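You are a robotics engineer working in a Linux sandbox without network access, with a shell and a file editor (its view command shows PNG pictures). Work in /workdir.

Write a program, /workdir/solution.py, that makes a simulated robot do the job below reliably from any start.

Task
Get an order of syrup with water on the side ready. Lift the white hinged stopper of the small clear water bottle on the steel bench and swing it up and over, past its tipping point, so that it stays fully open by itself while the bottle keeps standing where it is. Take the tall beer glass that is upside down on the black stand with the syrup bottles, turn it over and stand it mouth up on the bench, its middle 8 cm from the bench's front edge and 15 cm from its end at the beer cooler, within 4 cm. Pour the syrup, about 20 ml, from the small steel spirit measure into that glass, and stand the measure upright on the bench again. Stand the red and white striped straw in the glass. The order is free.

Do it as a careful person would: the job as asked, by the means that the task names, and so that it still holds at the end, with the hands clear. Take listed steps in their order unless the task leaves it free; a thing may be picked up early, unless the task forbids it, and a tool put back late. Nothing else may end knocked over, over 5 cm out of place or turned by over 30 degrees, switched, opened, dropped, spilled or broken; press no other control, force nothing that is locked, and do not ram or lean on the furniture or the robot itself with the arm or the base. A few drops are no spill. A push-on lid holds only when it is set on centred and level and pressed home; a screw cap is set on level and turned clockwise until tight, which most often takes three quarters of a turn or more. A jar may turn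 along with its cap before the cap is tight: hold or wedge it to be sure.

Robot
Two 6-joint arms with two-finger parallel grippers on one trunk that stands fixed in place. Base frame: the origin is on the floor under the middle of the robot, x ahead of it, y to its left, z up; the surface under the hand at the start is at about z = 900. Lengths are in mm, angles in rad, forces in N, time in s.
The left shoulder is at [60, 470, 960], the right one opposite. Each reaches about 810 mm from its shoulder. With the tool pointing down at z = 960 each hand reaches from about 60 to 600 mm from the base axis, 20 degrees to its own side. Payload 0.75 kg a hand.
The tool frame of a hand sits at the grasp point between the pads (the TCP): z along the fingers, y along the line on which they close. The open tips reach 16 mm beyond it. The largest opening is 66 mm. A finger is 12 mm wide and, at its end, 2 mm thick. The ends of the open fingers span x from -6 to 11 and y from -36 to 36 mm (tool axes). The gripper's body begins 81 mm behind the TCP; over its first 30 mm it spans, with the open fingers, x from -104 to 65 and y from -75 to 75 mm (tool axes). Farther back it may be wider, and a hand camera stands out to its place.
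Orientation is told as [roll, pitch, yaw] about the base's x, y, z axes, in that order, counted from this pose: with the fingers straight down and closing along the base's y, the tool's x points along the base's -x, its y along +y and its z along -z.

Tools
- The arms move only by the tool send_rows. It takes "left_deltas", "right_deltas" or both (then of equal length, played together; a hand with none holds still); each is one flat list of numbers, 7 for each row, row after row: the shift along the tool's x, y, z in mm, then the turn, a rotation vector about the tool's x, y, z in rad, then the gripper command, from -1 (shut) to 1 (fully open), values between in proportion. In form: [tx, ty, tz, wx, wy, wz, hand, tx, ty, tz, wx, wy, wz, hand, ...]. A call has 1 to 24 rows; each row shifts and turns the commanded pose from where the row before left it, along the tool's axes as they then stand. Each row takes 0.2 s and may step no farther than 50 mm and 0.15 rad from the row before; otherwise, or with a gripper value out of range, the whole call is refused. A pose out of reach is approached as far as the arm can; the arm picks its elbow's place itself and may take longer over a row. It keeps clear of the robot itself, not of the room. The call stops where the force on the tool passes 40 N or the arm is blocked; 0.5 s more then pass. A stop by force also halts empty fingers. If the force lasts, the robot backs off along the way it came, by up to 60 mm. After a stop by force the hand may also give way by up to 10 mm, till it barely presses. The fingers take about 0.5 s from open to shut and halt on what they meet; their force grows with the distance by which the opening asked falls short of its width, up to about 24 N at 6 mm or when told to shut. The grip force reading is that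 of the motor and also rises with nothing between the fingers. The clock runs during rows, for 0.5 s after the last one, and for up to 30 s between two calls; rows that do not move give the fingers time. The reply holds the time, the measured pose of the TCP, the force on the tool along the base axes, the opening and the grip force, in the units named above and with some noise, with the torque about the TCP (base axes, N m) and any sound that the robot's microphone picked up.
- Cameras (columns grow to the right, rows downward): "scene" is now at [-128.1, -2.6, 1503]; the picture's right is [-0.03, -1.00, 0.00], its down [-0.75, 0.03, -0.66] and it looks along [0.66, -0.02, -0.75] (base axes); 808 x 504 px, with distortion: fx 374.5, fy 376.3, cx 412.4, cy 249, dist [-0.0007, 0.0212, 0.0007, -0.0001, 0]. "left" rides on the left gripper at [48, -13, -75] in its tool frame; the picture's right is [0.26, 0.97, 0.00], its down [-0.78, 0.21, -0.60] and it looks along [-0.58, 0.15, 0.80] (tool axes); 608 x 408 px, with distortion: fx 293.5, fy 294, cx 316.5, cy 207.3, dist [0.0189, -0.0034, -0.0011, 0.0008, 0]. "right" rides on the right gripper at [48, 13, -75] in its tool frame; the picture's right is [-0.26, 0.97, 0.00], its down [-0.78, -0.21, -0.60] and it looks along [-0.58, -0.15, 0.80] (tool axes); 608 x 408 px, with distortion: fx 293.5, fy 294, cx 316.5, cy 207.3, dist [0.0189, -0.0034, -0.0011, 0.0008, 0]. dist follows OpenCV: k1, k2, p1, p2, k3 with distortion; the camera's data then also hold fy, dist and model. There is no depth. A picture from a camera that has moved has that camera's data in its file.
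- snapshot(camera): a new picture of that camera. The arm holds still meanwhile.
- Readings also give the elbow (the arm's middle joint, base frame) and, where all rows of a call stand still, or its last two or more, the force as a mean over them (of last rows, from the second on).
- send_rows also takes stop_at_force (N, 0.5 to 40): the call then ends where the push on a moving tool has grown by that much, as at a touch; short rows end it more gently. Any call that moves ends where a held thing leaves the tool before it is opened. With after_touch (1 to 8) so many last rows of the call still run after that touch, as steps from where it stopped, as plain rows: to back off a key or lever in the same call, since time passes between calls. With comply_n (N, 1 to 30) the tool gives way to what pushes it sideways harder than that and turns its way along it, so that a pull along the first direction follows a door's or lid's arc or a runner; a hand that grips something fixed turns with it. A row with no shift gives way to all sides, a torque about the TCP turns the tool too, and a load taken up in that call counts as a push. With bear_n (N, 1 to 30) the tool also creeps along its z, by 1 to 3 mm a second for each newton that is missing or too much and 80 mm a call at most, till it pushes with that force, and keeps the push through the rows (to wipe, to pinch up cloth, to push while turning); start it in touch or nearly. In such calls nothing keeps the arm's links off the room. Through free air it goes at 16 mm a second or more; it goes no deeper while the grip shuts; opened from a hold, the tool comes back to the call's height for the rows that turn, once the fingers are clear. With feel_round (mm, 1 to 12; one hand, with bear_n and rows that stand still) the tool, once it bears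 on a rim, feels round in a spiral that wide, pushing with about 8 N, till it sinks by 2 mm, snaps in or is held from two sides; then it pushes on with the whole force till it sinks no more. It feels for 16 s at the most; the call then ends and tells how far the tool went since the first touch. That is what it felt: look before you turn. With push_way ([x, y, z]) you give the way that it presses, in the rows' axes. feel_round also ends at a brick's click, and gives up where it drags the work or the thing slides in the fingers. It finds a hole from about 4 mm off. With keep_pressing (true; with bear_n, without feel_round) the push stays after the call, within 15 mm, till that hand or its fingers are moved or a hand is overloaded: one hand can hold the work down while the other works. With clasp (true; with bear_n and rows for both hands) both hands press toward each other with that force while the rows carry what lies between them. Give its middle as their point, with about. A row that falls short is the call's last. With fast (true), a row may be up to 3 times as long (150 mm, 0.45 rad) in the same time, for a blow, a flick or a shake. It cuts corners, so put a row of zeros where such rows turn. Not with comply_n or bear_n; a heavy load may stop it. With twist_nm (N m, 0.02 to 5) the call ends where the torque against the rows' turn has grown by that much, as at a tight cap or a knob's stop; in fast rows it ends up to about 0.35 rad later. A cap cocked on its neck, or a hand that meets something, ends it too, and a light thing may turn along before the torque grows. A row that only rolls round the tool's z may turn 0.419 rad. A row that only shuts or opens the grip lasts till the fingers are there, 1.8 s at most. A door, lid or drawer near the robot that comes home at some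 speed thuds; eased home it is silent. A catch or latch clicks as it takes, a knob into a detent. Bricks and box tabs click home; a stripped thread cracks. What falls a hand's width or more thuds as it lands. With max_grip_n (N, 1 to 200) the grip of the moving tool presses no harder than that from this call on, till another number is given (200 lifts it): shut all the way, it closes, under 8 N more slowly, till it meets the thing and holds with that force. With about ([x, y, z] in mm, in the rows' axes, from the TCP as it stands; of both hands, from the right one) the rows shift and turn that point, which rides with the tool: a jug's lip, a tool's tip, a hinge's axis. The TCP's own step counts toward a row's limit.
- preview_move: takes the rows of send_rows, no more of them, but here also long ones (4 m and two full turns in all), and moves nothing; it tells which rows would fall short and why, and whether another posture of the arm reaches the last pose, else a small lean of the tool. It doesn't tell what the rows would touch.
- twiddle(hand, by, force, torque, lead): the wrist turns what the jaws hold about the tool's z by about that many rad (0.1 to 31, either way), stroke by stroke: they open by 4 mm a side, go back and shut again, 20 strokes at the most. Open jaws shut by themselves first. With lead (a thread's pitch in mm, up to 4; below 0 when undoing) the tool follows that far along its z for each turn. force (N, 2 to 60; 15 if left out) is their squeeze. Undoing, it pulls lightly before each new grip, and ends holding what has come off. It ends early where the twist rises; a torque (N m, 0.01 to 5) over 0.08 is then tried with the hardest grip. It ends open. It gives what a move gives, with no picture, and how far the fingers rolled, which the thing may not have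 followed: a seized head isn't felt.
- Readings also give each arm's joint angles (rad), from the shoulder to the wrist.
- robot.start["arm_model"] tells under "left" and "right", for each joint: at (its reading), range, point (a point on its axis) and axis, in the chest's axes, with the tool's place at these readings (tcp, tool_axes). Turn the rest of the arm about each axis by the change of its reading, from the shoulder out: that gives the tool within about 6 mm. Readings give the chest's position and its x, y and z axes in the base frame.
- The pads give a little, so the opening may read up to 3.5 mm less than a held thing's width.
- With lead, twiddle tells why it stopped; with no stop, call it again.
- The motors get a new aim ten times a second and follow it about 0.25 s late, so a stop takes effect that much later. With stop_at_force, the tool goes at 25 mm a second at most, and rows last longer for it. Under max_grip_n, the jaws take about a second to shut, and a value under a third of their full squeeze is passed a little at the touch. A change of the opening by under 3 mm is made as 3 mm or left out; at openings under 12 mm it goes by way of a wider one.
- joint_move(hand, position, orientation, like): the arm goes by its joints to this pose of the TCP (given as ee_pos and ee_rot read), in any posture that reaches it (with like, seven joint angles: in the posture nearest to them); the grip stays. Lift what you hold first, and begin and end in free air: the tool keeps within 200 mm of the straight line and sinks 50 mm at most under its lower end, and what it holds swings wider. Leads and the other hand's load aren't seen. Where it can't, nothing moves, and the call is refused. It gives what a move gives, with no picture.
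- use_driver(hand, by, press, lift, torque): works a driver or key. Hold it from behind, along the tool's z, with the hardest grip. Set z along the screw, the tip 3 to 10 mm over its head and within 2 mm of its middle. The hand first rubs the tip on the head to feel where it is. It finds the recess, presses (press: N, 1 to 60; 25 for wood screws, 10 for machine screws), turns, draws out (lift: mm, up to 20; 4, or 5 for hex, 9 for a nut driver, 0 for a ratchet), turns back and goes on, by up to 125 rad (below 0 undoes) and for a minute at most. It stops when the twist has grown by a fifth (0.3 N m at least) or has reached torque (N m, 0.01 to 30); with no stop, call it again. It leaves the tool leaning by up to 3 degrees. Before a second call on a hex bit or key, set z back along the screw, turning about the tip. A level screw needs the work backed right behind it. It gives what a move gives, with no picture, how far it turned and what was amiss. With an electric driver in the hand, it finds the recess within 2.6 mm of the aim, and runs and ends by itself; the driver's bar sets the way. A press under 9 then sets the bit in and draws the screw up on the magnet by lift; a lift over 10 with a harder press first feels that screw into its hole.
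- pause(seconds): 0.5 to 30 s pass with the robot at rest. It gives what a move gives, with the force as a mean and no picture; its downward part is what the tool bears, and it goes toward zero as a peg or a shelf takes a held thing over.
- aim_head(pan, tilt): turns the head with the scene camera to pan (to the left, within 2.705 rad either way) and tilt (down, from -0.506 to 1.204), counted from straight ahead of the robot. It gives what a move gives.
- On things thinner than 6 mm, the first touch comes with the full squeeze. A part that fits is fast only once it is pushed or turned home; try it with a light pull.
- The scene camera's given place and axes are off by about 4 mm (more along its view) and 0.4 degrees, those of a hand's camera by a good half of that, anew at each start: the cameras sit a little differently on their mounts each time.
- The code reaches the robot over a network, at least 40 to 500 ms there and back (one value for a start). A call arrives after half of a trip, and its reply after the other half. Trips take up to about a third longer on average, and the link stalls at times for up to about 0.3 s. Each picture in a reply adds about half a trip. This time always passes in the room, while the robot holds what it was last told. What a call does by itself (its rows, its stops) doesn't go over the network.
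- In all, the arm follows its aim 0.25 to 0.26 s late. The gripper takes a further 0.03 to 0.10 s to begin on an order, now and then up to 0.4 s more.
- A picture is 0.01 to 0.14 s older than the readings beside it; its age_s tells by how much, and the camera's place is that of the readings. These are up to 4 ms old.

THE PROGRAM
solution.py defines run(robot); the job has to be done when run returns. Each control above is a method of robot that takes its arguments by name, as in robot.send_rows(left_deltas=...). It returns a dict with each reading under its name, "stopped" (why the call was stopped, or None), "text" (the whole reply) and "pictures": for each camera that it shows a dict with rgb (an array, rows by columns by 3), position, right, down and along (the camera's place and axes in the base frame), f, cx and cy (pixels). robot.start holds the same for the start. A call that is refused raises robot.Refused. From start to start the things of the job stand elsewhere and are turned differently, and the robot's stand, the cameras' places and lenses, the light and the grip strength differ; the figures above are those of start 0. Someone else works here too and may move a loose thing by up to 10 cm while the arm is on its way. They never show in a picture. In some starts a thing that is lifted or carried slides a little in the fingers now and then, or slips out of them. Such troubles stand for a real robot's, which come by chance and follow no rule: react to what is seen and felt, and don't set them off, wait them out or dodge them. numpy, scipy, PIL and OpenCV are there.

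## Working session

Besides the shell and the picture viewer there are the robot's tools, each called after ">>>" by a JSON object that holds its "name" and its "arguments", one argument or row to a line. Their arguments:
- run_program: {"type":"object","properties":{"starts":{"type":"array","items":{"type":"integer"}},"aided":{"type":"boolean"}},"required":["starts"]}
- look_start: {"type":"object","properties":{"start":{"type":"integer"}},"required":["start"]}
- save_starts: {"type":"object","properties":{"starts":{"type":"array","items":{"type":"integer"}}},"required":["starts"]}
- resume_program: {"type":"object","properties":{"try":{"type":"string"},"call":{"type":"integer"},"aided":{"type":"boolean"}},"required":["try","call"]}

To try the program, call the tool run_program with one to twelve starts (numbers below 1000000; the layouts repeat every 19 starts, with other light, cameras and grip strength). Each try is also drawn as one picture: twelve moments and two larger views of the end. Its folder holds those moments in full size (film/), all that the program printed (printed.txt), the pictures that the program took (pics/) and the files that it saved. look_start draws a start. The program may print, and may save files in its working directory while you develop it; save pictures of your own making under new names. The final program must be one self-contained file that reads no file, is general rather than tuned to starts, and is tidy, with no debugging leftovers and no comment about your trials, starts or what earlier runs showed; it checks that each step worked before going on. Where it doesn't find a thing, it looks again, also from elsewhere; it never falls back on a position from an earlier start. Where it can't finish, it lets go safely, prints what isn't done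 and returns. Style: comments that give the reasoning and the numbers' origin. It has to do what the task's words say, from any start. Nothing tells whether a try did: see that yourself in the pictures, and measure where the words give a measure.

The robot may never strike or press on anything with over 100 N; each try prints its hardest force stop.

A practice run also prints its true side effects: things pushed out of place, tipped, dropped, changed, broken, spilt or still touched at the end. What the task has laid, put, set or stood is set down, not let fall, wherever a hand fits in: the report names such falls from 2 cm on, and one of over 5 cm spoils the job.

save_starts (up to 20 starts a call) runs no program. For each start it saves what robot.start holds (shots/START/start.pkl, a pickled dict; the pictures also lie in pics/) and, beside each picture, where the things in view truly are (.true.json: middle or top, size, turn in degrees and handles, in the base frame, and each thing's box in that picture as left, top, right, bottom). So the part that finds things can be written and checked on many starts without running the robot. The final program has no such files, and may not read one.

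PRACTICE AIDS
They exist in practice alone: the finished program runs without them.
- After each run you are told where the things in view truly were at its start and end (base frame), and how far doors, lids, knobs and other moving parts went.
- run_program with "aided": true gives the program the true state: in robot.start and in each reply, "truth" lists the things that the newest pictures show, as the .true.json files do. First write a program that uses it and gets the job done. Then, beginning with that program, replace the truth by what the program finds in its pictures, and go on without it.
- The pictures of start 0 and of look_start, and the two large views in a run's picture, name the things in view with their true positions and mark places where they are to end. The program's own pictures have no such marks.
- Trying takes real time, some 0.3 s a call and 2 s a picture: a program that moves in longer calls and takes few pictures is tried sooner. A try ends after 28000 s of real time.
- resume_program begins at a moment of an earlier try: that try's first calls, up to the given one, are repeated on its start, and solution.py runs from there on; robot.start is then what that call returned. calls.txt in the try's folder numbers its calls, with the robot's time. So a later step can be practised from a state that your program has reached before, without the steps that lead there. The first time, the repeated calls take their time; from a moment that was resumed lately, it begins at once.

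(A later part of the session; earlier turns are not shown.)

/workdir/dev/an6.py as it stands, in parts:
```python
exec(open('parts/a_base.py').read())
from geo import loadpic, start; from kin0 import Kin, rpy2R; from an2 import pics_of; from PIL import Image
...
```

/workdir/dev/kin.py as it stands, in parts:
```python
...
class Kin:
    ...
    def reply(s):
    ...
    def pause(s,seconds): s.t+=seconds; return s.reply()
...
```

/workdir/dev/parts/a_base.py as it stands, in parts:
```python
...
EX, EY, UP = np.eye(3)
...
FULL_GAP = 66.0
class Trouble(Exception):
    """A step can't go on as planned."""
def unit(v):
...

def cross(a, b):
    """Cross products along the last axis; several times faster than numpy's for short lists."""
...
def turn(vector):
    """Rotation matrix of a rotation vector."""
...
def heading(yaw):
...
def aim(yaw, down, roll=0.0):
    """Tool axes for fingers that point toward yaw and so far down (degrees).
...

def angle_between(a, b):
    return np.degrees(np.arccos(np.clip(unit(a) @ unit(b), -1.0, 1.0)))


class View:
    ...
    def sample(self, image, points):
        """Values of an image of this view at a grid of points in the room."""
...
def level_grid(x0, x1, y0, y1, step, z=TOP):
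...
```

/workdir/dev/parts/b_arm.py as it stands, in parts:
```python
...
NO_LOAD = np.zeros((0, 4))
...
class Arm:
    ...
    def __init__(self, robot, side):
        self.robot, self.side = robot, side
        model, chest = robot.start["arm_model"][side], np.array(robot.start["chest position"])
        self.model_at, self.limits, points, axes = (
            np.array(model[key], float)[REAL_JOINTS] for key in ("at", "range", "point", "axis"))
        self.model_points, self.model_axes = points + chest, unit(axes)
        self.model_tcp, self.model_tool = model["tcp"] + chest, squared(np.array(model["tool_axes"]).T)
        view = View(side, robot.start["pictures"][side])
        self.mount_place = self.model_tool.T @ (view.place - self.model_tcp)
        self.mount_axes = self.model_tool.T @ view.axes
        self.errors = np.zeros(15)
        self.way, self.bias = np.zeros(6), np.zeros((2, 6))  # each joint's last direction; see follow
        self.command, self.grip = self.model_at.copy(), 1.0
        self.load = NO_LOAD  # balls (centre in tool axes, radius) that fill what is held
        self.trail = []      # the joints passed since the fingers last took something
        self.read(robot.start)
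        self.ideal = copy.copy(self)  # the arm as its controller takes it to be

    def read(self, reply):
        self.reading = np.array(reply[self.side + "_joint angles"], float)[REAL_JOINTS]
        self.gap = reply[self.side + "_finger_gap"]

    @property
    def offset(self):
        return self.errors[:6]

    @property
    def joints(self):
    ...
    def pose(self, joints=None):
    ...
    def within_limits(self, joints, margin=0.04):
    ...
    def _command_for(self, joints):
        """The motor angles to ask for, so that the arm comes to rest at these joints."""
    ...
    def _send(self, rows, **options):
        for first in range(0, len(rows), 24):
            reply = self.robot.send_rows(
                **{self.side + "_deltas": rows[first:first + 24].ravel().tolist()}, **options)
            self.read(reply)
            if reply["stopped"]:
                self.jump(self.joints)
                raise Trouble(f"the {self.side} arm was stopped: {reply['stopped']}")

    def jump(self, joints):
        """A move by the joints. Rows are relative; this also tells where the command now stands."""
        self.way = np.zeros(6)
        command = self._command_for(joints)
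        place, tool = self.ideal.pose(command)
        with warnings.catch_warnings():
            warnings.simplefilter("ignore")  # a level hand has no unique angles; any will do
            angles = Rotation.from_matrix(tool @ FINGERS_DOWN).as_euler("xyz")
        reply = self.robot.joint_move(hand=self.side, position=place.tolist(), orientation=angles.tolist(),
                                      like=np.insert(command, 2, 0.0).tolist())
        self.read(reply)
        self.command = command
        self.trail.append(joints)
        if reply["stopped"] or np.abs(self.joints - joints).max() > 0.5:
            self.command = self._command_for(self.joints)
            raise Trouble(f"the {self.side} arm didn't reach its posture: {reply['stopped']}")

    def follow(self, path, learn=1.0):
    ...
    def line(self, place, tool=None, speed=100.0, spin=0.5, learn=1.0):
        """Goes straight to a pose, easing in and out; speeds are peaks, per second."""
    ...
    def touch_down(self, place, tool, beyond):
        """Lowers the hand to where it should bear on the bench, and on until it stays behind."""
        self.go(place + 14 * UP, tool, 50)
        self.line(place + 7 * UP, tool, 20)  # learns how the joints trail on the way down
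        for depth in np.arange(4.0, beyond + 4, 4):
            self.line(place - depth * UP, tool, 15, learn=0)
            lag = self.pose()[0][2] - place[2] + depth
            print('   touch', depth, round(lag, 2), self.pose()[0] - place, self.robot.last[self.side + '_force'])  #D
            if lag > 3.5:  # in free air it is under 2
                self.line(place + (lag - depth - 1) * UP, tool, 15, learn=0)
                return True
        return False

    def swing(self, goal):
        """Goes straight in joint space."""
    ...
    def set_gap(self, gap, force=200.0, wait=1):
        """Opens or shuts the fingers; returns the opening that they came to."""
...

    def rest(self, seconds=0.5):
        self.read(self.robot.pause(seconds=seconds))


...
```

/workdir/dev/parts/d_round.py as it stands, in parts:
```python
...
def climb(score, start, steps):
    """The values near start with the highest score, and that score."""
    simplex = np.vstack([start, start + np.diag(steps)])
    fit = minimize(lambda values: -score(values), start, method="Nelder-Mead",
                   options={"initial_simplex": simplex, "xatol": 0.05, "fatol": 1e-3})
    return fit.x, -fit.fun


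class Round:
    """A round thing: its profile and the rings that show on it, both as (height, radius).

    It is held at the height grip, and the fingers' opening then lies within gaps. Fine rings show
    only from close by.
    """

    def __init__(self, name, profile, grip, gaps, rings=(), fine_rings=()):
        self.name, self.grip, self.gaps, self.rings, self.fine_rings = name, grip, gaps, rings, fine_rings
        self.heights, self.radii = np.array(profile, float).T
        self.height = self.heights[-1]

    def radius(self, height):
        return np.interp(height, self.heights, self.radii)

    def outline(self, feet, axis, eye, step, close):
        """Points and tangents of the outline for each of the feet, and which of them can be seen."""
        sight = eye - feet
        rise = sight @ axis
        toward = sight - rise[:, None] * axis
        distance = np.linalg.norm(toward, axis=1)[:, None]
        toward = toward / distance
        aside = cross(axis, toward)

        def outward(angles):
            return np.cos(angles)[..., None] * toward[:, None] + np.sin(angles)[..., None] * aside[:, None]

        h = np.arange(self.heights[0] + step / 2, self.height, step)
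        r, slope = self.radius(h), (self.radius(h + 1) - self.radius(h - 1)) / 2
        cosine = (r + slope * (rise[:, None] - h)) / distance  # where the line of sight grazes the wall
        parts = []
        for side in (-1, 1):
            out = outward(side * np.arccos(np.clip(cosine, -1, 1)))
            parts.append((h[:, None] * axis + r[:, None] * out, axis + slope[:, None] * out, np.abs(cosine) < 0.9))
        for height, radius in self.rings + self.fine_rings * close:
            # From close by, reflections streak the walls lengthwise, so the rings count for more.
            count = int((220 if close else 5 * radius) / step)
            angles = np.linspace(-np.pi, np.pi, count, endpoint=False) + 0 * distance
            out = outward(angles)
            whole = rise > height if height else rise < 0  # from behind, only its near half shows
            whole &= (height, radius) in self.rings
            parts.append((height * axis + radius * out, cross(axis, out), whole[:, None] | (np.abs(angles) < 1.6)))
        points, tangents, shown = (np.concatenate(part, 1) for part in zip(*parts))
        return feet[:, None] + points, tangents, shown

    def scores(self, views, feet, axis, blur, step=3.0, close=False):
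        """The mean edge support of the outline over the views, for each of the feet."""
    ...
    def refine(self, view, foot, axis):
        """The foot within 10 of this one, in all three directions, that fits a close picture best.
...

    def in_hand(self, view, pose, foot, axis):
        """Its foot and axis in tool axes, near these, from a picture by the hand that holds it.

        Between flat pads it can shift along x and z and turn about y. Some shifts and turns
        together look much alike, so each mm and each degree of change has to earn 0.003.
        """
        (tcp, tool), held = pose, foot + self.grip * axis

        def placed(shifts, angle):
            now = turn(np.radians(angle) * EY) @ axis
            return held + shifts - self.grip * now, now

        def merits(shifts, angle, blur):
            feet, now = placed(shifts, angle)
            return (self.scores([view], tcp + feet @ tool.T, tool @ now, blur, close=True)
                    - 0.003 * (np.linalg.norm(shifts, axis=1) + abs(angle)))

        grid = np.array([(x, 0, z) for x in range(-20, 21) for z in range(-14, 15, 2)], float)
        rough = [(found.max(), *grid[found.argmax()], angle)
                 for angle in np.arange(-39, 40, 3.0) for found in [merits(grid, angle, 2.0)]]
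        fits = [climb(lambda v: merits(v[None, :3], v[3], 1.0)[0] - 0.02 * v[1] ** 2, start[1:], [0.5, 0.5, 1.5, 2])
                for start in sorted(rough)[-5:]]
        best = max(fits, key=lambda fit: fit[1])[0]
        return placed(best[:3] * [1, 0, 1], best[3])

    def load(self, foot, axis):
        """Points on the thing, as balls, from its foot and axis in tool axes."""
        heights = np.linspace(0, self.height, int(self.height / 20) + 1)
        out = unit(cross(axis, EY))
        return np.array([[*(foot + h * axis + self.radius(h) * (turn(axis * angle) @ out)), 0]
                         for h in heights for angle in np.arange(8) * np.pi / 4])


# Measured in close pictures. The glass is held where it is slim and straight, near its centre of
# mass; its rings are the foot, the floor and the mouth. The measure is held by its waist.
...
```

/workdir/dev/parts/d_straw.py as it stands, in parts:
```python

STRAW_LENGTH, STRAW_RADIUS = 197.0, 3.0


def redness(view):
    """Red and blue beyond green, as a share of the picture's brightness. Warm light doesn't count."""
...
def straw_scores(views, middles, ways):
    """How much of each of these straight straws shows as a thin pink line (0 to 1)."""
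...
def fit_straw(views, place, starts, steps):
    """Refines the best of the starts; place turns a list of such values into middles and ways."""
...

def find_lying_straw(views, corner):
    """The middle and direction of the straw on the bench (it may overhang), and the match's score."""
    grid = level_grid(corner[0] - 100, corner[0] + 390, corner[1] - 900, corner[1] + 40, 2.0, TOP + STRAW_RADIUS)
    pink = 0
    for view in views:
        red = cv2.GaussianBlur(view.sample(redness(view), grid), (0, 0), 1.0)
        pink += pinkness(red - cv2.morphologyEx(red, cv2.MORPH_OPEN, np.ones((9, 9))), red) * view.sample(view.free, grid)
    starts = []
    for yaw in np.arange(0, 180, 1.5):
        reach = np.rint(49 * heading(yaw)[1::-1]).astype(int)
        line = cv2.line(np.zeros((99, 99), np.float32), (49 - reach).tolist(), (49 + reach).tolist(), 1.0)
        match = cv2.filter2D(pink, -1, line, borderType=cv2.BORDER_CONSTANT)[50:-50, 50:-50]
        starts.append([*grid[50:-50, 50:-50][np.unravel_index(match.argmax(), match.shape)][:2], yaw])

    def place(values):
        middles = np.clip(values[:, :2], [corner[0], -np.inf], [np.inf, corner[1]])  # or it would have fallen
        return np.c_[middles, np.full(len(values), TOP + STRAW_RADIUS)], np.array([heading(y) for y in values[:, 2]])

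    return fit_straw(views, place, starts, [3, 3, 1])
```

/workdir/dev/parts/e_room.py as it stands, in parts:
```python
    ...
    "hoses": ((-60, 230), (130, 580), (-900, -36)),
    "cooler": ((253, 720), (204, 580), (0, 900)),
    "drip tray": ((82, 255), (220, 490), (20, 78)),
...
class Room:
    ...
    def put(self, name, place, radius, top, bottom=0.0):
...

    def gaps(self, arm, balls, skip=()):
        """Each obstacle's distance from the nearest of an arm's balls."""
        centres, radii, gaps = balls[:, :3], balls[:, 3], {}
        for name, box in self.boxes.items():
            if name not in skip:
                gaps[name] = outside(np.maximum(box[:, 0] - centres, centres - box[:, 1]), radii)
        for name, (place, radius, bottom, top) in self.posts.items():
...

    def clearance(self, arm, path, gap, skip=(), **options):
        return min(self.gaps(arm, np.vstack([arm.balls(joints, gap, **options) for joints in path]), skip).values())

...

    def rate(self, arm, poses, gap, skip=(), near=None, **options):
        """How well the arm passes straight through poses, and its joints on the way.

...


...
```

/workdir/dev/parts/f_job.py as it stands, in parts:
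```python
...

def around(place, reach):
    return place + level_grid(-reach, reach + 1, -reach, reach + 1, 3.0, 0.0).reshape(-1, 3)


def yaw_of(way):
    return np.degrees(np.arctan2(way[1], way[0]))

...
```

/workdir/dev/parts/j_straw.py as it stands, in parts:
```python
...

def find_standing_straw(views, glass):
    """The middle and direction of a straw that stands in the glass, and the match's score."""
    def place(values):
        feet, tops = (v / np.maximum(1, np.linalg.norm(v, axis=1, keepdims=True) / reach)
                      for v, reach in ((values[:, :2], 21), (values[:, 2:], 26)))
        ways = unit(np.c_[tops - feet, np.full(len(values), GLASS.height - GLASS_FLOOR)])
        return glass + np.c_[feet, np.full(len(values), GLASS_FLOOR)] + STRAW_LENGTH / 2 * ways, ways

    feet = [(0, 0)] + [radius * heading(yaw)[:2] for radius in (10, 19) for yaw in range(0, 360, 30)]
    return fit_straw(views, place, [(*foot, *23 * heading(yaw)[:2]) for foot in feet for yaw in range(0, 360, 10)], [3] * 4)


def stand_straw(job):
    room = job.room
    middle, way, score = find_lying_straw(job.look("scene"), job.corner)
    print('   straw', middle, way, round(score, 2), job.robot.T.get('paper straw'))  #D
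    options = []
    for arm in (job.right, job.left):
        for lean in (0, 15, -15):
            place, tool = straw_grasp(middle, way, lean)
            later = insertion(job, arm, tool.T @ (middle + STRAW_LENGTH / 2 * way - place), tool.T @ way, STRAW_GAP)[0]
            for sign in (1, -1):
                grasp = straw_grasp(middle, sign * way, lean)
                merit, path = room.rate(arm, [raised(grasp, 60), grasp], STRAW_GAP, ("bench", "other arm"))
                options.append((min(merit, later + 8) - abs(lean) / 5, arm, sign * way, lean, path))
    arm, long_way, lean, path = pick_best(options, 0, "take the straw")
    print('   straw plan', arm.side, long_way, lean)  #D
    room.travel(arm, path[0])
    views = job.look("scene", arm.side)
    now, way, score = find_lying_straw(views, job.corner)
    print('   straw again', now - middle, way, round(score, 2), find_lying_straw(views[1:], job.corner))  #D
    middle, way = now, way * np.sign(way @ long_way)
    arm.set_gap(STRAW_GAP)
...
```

View /workdir/start0/pics/000_left.png

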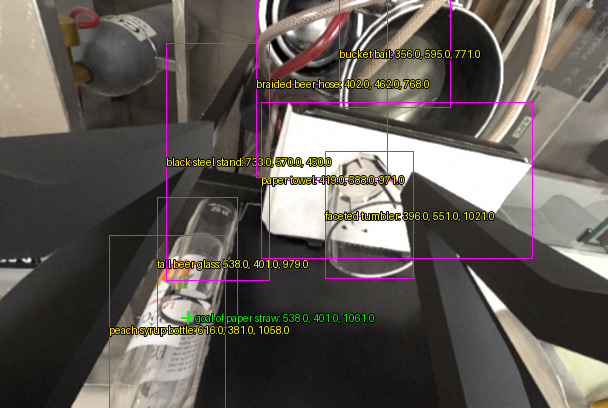

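```bash
cd /workdir/dev; cp -r parts parts_017; cat kin.py; grep -n "straw gap\|neck" ../runs/017_start*/printed.txt | cut -c1-120; python3 - <<'E'
import pickle
f=open('/workdir/runs/017_start3/log.pkl','rb'); i=0
while True:
    try: e=pickle.load(f)
    except EOFError: break
    r=e['r']
    if 'max_grip_n' in e['kw']: print(i,e['tag'],list(e['kw'])[0],e['kw']['max_grip_n'],r['left_finger_gap'],r['right_finger_gap'],r['time_s'])
    i+=1
E
```

```text
# offline kinematic stand-in: finders are replaced by the truth
import glob,pickle,sys,time,traceback
src=''.join(open(f).read() for f in sorted(glob.glob('/workdir/dev/parts/*.py')))
exec(compile(src,'solution','exec'))
from geo import start,truth
np.set_printoptions(precision=2,suppress=True,linewidth=200)
SAG[:]=0; PLAY[:]=0
def corner_of(i):
    bx,by,_=truth(i%19)['steel work bench']['top']; return np.array([bx-360,by+750,900.])
def _save(job): pass
class Kin:
    Refused=RuntimeError
    def __init__(s,i):
        s.start=start(i); s.T=truth(i); s.A={k:Arm(s,k) for k in('left','right')}; s.q={k:a.reading.copy() for k,a in s.A.items()}
        s.gap={k:66. for k in s.A}; s.t=0; s.calls=0; s.last=s.reply(); s.width=None; s.floor=None
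    def reply(s):
        r={'stopped':None}
        for k in s.A: r[k+'_joint angles']=np.insert(s.q[k],2,0); r[k+'_finger_gap']=s.gap[k]; r[k+'_force']=[0,0,0]
        s.calls+=1; s.t+=0.9; return r
    def aim_head(s,**k): return s.reply()
    def pause(s,seconds): s.t+=seconds; return s.reply()
    def send_rows(s,left_deltas=None,right_deltas=None,**o):
        k='left' if left_deltas else 'right'; a=s.A[k]; p,t=a.pose(s.q[k])
        for r in np.reshape(left_deltas or right_deltas,(-1,7)):
            assert np.linalg.norm(r[:3])<=50 and np.linalg.norm(r[3:6])<=.15
            p=p+t@r[:3]; t=t@turn(r[3:6]); q=a.solve(p,t,s.q[k]); assert q is not None; s.q[k]=q; s.t+=.2
            s.gap[k]=(r[6]+1)*33
            if r[6]==-1 and s.width: s.gap[k]=s.width(k,p)
        return s.reply()
    def joint_move(s,hand,position,orientation,like):
        s.q[hand]=np.delete(like,2); s.t+=1.2; return s.reply()
    def snapshot(s,camera):
        p=dict(s.start['pictures'][camera]); p['rgb']=p['rgb'][::8,::8].copy(); s.t+=.5; s.calls+=1
        if camera!='scene':
            a=s.A[camera]; c,t=a.pose(s.q[camera]); p['position']=c+t@a.mount_place; p['right'],p['down'],p['along']=(t@a.mount_axes).T
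        return {'pictures':{camera:p}}
def setup(i,shift=None):
    rob=Kin(i); T=rob.T; C=corner_of(i); G=globals()
    W=rob.W=dict(measure=np.r_[T['spirit measure']['centre'][:2],900.],base=np.r_[T['tall beer glass']['centre'][:2],1058.],glass=C+GLASS_GOAL,
       straw=np.array(T['paper straw']['centre'],float),way=heading(T['paper straw']['yaw']),hinge=np.array(T['swing stopper']['pivot'],float))
    G['find_corner']=lambda v:C
    G['find_hinge']=lambda v,c,a=UP:(W['hinge'],.7); G['find_swing']=lambda v,h:-EX; G['find_opening']=lambda v,h,s:(125,h,.7)
    G['dome_scores']=lambda v,h,a:[.7]
    def held():
        a=rob.A['left']; return a.pose(rob.q['left'])
    MEASURE.find=lambda v,f,a=UP:(W['measure'],.7); MEASURE.refine=lambda v,f,a=UP:(f,.7); GLASS.refine=MEASURE.refine
    GLASS.find=lambda v,f,a=UP:(W['base'] if a[2]<0 else W['glass'],.7)
    G['find_lying_straw']=lambda v,c:(W['straw'],W['way'],.9)
    G['held_straw']=lambda a,v,e,w:(e,w,.9); G['find_standing_straw']=lambda v,g:(g,UP,.9)
    Calibration.add=lambda s,v:True; Calibration.count=lambda s,n:6
    def td(s,p,t,b):
        s.go(p+14*UP,t); s.line(p,t)
        if len(s.load)==40: W['measure']=np.r_[p[:2],TOP]
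        return True
    Arm.touch_down=td
    return rob
../runs/017_start0/printed.txt:33:   neck 44.7
../runs/017_start18/printed.txt:32:   neck 43.8
../runs/017_start18/printed.txt:84:   straw gap 5.0 5.0 [-165.21   -0.     49.3 ] [-0.97 -0.    0.26] (array([-147.6 ,  
../runs/017_start3/printed.txt:32:   neck 45.0
../runs/017_start3/printed.txt:84:   straw gap 5.0 5.0 [-160.37   -0.     60.27] [-0.97 -0.    0.26] (array([-107.35,   
../runs/017_start9/printed.txt:32:   neck 44.6
../runs/017_start9/printed.txt:93:   straw gap 5.0 5.0 [-161.22    0.     60.03] [-0.96 -0.    0.26] (array([-161.3 ,   
39 stopper right_deltas 200.0 66.0 0.0 112.5
44 stopper left_deltas 15 45.0 0.0 121.7
50 stopper left_deltas 200.0 66.0 0.0 135.7
55 stopper right_deltas 200.0 66.0 65.7 150.9
66 glass left_deltas 200.0 60.1 65.7 178.2
71 glass left_deltas 200.0 47.7 65.7 186.6
88 glass left_deltas 200.0 65.7 65.7 221.0
104 syrup left_deltas 200.0 53.6 65.7 247.4
112 syrup left_deltas 200.0 22.6 65.7 258.8
140 syrup left_deltas 200.0 54.2 65.7 309.9
159 straw right_deltas 200.0 54.2 29.8 346.1
170 straw right_deltas 8 54.2 5.0 362.8
186 straw right_deltas 200.0 54.2 29.8 393.3
```

```bash
cd /workdir/dev; python3 - <<'E'
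import re
def sub(f,a,b,n=1):
    s=open(f).read(); assert s.count(a)>=1,(f,a); open(f,'w').write(s.replace(a,b) if n==0 else s.replace(a,b,n))
f='parts/a_base.py'
sub(f,'''def angle_between(a, b):''','''def level(yaw, axis, lean=0.0):
    """Tool axes toward yaw that stand a held thing upright, or lean its foot forward by so many degrees."""
    return aim(yaw, np.degrees(np.arctan2(-axis[2], abs(axis[0]))) - lean, 180 * (axis[0] > 0))


def yaw_of(way):
    return np.degrees(np.arctan2(way[1], way[0]))


def back(pose, distance):
    """A pose, which is the TCP's place and the tool's axes, drawn back along its fingers."""
    return pose[0] - distance * pose[1][:, 2], pose[1]


def raised(pose, height):
    return pose[0] + height * UP, pose[1]


def angle_between(a, b):''')
s=open(f).read()
s+='''

def around(place, reach):
    """Places 3 mm apart on the level of this one."""
    return place + level_grid(-reach, reach + 1, -reach, reach + 1, 3.0, 0.0).reshape(-1, 3)
'''
open(f,'w').write(s)

f='parts/b_arm.py'
sub(f,'''        self.load = NO_LOAD  # balls (centre in tool axes, radius) that fill what is held
        self.trail = []      # the joints passed since the fingers last took something
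''','''        self.thing = self.foot = self.axis = None  # what is held, with its foot and axis in tool axes
        self.load = NO_LOAD  # balls (centre in tool axes, radius) that outline it
        self.trail = []      # the joints passed since it was taken
''')
sub(f,'''        self.gap = reply[self.side + "_finger_gap"]
''','''        self.gap = reply[self.side + "_finger_gap"]

    def _check_grip(self):
        if self.thing and self.gap < self.thing.gaps[0]:
            name, self.thing, self.load = self.thing.name, None, NO_LOAD
            raise Trouble(f"the {name} has slipped out of the fingers")
''')
sub(f,'''            if reply["stopped"]:
                self.jump(self.joints)
                raise Trouble(f"the {self.side} arm was stopped: {reply['stopped']}")
''','''            if reply["stopped"] or self.thing and self.gap < self.thing.gaps[0]:
                self.command = self.reading
                self.jump(self.joints)
                raise Trouble(f"the {self.side} arm was stopped: {reply['stopped']}")
''')
sub(f,'''        self.trail.append(joints)
        if reply["stopped"] or np.abs(self.joints - joints).max() > 0.5:
            self.command = self._command_for(self.joints)
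''','''        self.trail.append(joints)
        self._check_grip()
        if reply["stopped"] or np.abs(self.joints - joints).max() > 0.5:
            self.command = self.reading
''')
sub(f,'''        for depth in np.arange(4.0, beyond + 4, 4):''','''        for depth in np.arange(0.0, beyond + 4, 4):''')
sub(f,'''                self.line(place + (lag - depth - 1) * UP, tool, 15, learn=0)
                return True
        return False
''','''                self.line(place + (lag - depth - 1) * UP, tool, 15, learn=0)
                return
        raise Trouble(f"the {self.side} hand felt no bench under it")
''')
sub(f,'''    def rest(self, seconds=0.5):
        self.read(self.robot.pause(seconds=seconds))
''','''    def hold(self, thing, foot, axis):
        """Notes how a thing lies in the hand, from its foot and axis in the room.

        The flat pads centre it between them and turn it into their plane.
        """
        tcp, tool = self.pose()
        self.thing, self.foot, self.axis = thing, tool.T @ (foot - tcp) * [1, 0, 1], unit(tool.T @ axis * [1, 0, 1])
        self.load = thing.load(self.foot, self.axis)

    def held(self):
        """The held thing's foot and axis in the room."""
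        tcp, tool = self.pose()
        return tcp + tool @ self.foot, tool @ self.axis

    def take(self, thing, foot, axis, force=200.0):
        if not thing.gaps[0] <= self.set_gap(0, force, 5) <= thing.gaps[1]:
            raise Trouble(f"the fingers shut to {self.gap} mm, so not on the {thing.name}")
        self.hold(thing, foot, axis)
        self.trail = [self.joints]

    def release(self, gap=FULL_GAP):
        self.thing, self.load = None, NO_LOAD
        self.set_gap(gap, wait=4)
''')

f='parts/e_room.py'
sub(f,'''    "cooler": ((253, 720), (204, 580), (0, 900)),''','''    "cooler": ((237, 720), (197, 580), (0, 900)),''')
sub(f,'''    def gaps(self, arm, balls, skip=()):
        """Each obstacle's distance from the nearest of an arm's balls."""
        centres, radii, gaps = balls[:, :3], balls[:, 3], {}
''','''    def having(self, *post):
        """The room as it would be with a round thing there."""
        room = copy.copy(self)
        room.posts = dict(self.posts)
        room.put(*post)
        return room

    def gaps(self, arm, path, gap, skip=(), **options):
        """Each obstacle's least distance from the arm and its load along a path of joints."""
        balls = np.vstack([arm.balls(joints, gap, **options) for joints in path])
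        centres, radii, gaps = balls[:, :3], balls[:, 3], {}
        skip = (*skip, arm.thing.name) if arm.thing else skip
''')
s=open(f).read()
a=s.index('    def clearance('); b=s.index('    def rate(')
s=s[:a]+'''    def clearance(self, *arguments, **options):
        return min(self.gaps(*arguments, **options).values())

    def _is_free(self, arm, start, goal, needs):
        count = int(np.max(np.abs(goal - start) / [0.04, 0.04, 0.05, 0.1, 0.08, 0.15])) + 2
        path = start + (goal - start) * np.linspace(0, 1, count)[:, None]
        return all(gap >= needs[name] for first in range(min(4, count))
                   for name, gap in self.gaps(arm, path[first::4], arm.gap).items())

    def travel(self, arm, goal):
        """Takes the arm to these joints, by way of one or two other postures if it has to."""
        start, dice, ways = arm.joints, np.random.default_rng(0), [[goal]]
        for spread in np.linspace(0.1, 1.0, 400):
            detour = np.array([0, -0.5, -0.3, 0, 0, 0]) * spread  # back and up is where the room is free
            shares = [[0.5], [0.0], [1.0], [0.0, 1.0], [0.2, 0.8]][dice.integers(5)]
            ways.append([start + (goal - start) * share + detour
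                         + spread * dice.normal(0, [0.3, 0.3, 0.4, 0.5, 0.5, 0.4]) for share in shares] + [goal])
        ends = self.gaps(arm, [start, goal], arm.gap)
        # 30 mm covers the arm's trailing at speed; less has to do where the way's ends have less.
        for most in (30.0, 12.0):
            needs = {name: min(most, gap - 0.15 * abs(gap) - 1) for name, gap in ends.items()}
            for way in ways:
                if all(arm.within_limits(joints, 0.02) and abs(joints[0]) < 2 for joints in way) and all(
                        self._is_free(arm, a, b, needs) for a, b in zip([start] + way, way)):
                    print('      travel', arm.side, len(way), most, 'need %.0f' % min(needs.values()))  #D
                    for joints in way:
                        arm.swing(joints)
                    return
        raise Trouble(f"the {arm.side} arm has no clear way")

'''+s[b:]
open(f,'w').write(s)

f='parts/d_round.py'
sub(f,'''    It is held at the height grip, and the fingers' opening then lies within gaps. Fine rings show
    only from close by.
    """

    def __init__(self, name, profile, grip, gaps, rings=(), fine_rings=()):
        self.name, self.grip, self.gaps, self.rings, self.fine_rings = name, grip, gaps, rings, fine_rings
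''','''    Fine rings show only from close by. The fingers come with an opening, and take it at the
    height grip, with that point of its axis at seat in tool axes; they then stop within gaps.
    """

    def __init__(self, name, profile, opening, grip, seat, gaps, rings=(), fine_rings=()):
        self.name, self.opening, self.grip, self.seat, self.gaps = name, opening, grip, np.array(seat), gaps
        self.rings, self.fine_rings = rings, fine_rings
''')
sub(f,'''    def outline(self, feet''','''    def grasp(self, foot, axis, tool):
        return foot + self.grip * axis - tool @ self.seat, tool

    def outline(self, feet''')
s=open(f).read()
a=s.index('    def in_hand('); b=s.index('    def load(')
s=s[:a]+'''    def spot(self, view, foot, axis):
        """The foot in a close picture: near this one, unless a place within 110 fits clearly better."""
        feet = around(foot, 110)
        rough, fits = self.scores([view], feet, axis, 2.5, 5.0, close=True), [self.refine(view, foot, axis)]
        for _ in range(3):
            rough[np.linalg.norm(feet - fits[-1][0], axis=1) < 15] = -1
            fits.append(self.refine(view, feet[rough.argmax()], axis))
        print('      spot', self.name, [(np.round(f - foot).tolist(), round(float(s), 2)) for f, s in fits])  #D
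        return max(fits, key=lambda fit: fit[1] + 0.03 * (fit is fits[0]))[0]

    def in_hand(self, view, foot, axis, tool):
        """Its foot and axis near these, from a picture by the hand that holds it.

        Between flat pads it can shift along the tool's x and z and turn about its y. Some shifts
        and turns together look much alike, so each mm and each degree of change has to earn 0.003.
        """
        def placed(shifts, angle):
            now = turn(np.radians(angle) * tool[:, 1]) @ axis
            return foot + self.grip * (axis - now) + shifts @ tool.T, now

        def merits(shifts, angle, blur):
            return (self.scores([view], *placed(shifts, angle), blur, close=True)
                    - 0.003 * (np.linalg.norm(shifts, axis=1) + abs(angle)))

        grid = np.array([(x, 0, z) for x in range(-20, 21) for z in range(-14, 15, 2)], float)
        rough = [(found.max(), *grid[found.argmax()], angle)
                 for angle in np.arange(-39, 40, 3.0) for found in [merits(grid, angle, 2.0)]]
        fits = [climb(lambda v: merits(v[None, :3], v[3], 1.0)[0] - 0.02 * v[1] ** 2, start[1:], [0.5, 0.5, 1.5, 2])
                for start in sorted(rough)[-5:]]
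        best, score = max(fits, key=lambda fit: fit[1])
        print('      in hand', self.name, best, round(score, 2))  #D
        return placed(best[:3], best[3])

'''+s[b:]
a=s.index('# Measured in close pictures')
s=s[:a]+'''# Sizes are measured in close pictures. The glass is held where it is slim and straight, near its
# centre of mass, with little to spare on the way in, because the cooler is right beside it. Its
# rings are the foot, the floor and the mouth. The measure is held by its waist. The straw's foot
# is its far end; it is held 20 from the other, and will stand out of the glass by 50.
GLASS_FLOOR = 12.0
GLASS = Round("glass", [(0, 25.3), (15, 24.3), (35, 23.3), (55, 23.7), (73, 25.3), (88, 26.8), (105, 28.4),
                        (120, 29.5), (140, 29), (158, 27.5)], opening=58.0, grip=58.0, seat=(0, 0, 4), gaps=(41, 55),
              rings=((0, 24), (GLASS_FLOOR, 22.6), (158, 27.5)))
MEASURE = Round("measure", [(0, 18.8), (36.5, 8.6), (88, 21.5)], opening=54.0, grip=36.5, seat=(2.5, 0, -1),
                gaps=(14, 34), rings=((0, 18.8), (88, 21.4)), fine_rings=((36.2, 8.7), (85.2, 20.7)))
STRAW = Round("straw", [(0, 3), (197, 3)], opening=30.0, grip=177.0, seat=(3, 0, 13), gaps=(2, 8))
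'''
open(f,'w').write(s)

f='parts/d_straw.py'
sub(f,'''STRAW_LENGTH, STRAW_RADIUS = 197.0, 3.0


''','')
sub(f,'STRAW_RADIUS','STRAW.radii[0]',0)
s=open(f).read()
a=s.index('    fit = minimize('); b=s.index('def find_lying_straw')
s=s[:a]+'''    best, score = climb(lambda values: straw_scores(views, *place(values[None]))[0], first, steps)
    middles, ways = place(best[None])
    return middles[0], ways[0], score


'''+s[b:]
s+='''

def find_standing_straw(views, glass):
    """The middle and direction of a straw that stands in the glass, and the match's score."""
    def place(values):  # where it meets the floor and where it passes the mouth
        feet, tops = (v / np.maximum(1, np.linalg.norm(v, axis=1, keepdims=True) / reach)
                      for v, reach in ((values[:, :2], 21), (values[:, 2:], 26)))
        ways = unit(np.c_[tops - feet, np.full(len(values), GLASS.height - GLASS_FLOOR)])
        return glass + np.c_[feet, np.full(len(values), GLASS_FLOOR)] + STRAW.height / 2 * ways, ways

    feet = [(0, 0)] + [radius * heading(yaw)[:2] for radius in (10, 19) for yaw in range(0, 360, 30)]
    return fit_straw(views, place, [(*foot, *23 * heading(yaw)[:2]) for foot in feet for yaw in range(0, 360, 10)], [3] * 4)


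def find_held_straw(views, foot, axis, tool):
    """The foot and axis near these of a straw between the pads, and the match's score."""
    def place(values):  # its slide along and across itself, and its turn about the tool's y
        axes = np.array([turn(np.radians(angle) * tool[:, 1]) @ axis for angle in values[:, 2]])
        grips = foot + STRAW.grip * axis + values[:, :1] * axes + values[:, 1:2] * cross(tool[:, 1], axes)
        return grips - (STRAW.grip - STRAW.height / 2) * axes, axes

    starts = [(along, across, angle) for along in (-15, 0, 15) for across in range(-12, 13, 3) for angle in range(-45, 46)]
    middle, axis, score = fit_straw(views, place, starts, [5, 2, 1])
    return middle - STRAW.height / 2 * axis, axis, score


def syrup_shade(view, glass):
    """How much darker the bottom of the glass is than the bench around it, on a log scale."""
    ring = np.array([heading(yaw) for yaw in range(0, 360, 10)])
    pool = glass + (GLASS_FLOOR + 8) * UP + np.arange(3, 16, 3)[:, None, None] * ring
    return np.median(view.sample(view.grey, glass + 40 * ring[None])) - np.median(view.sample(view.grey, pool))
'''
open(f,'w').write(s)
E
sed -n 1,12p parts/d_straw.py
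```

```text
def redness(view):
    """Red and blue beyond green, as a share of the picture's brightness. Warm light doesn't count."""
    if "red" not in view.fields:
        rgb, free = cv2.GaussianBlur(view.rgb.astype(np.float32) + 1, (0, 0), 0.6), view.free > 0
        rgb /= np.median(rgb[free] / rgb[free][:, 1:2], axis=0)  # the colour cast
        view.fields["red"] = rgb @ np.float32([1, -2, 1]) / np.percentile(rgb[free][:, 1], 70).astype(np.float32)
    return view.fields["red"]


def pinkness(ridge, red):
```

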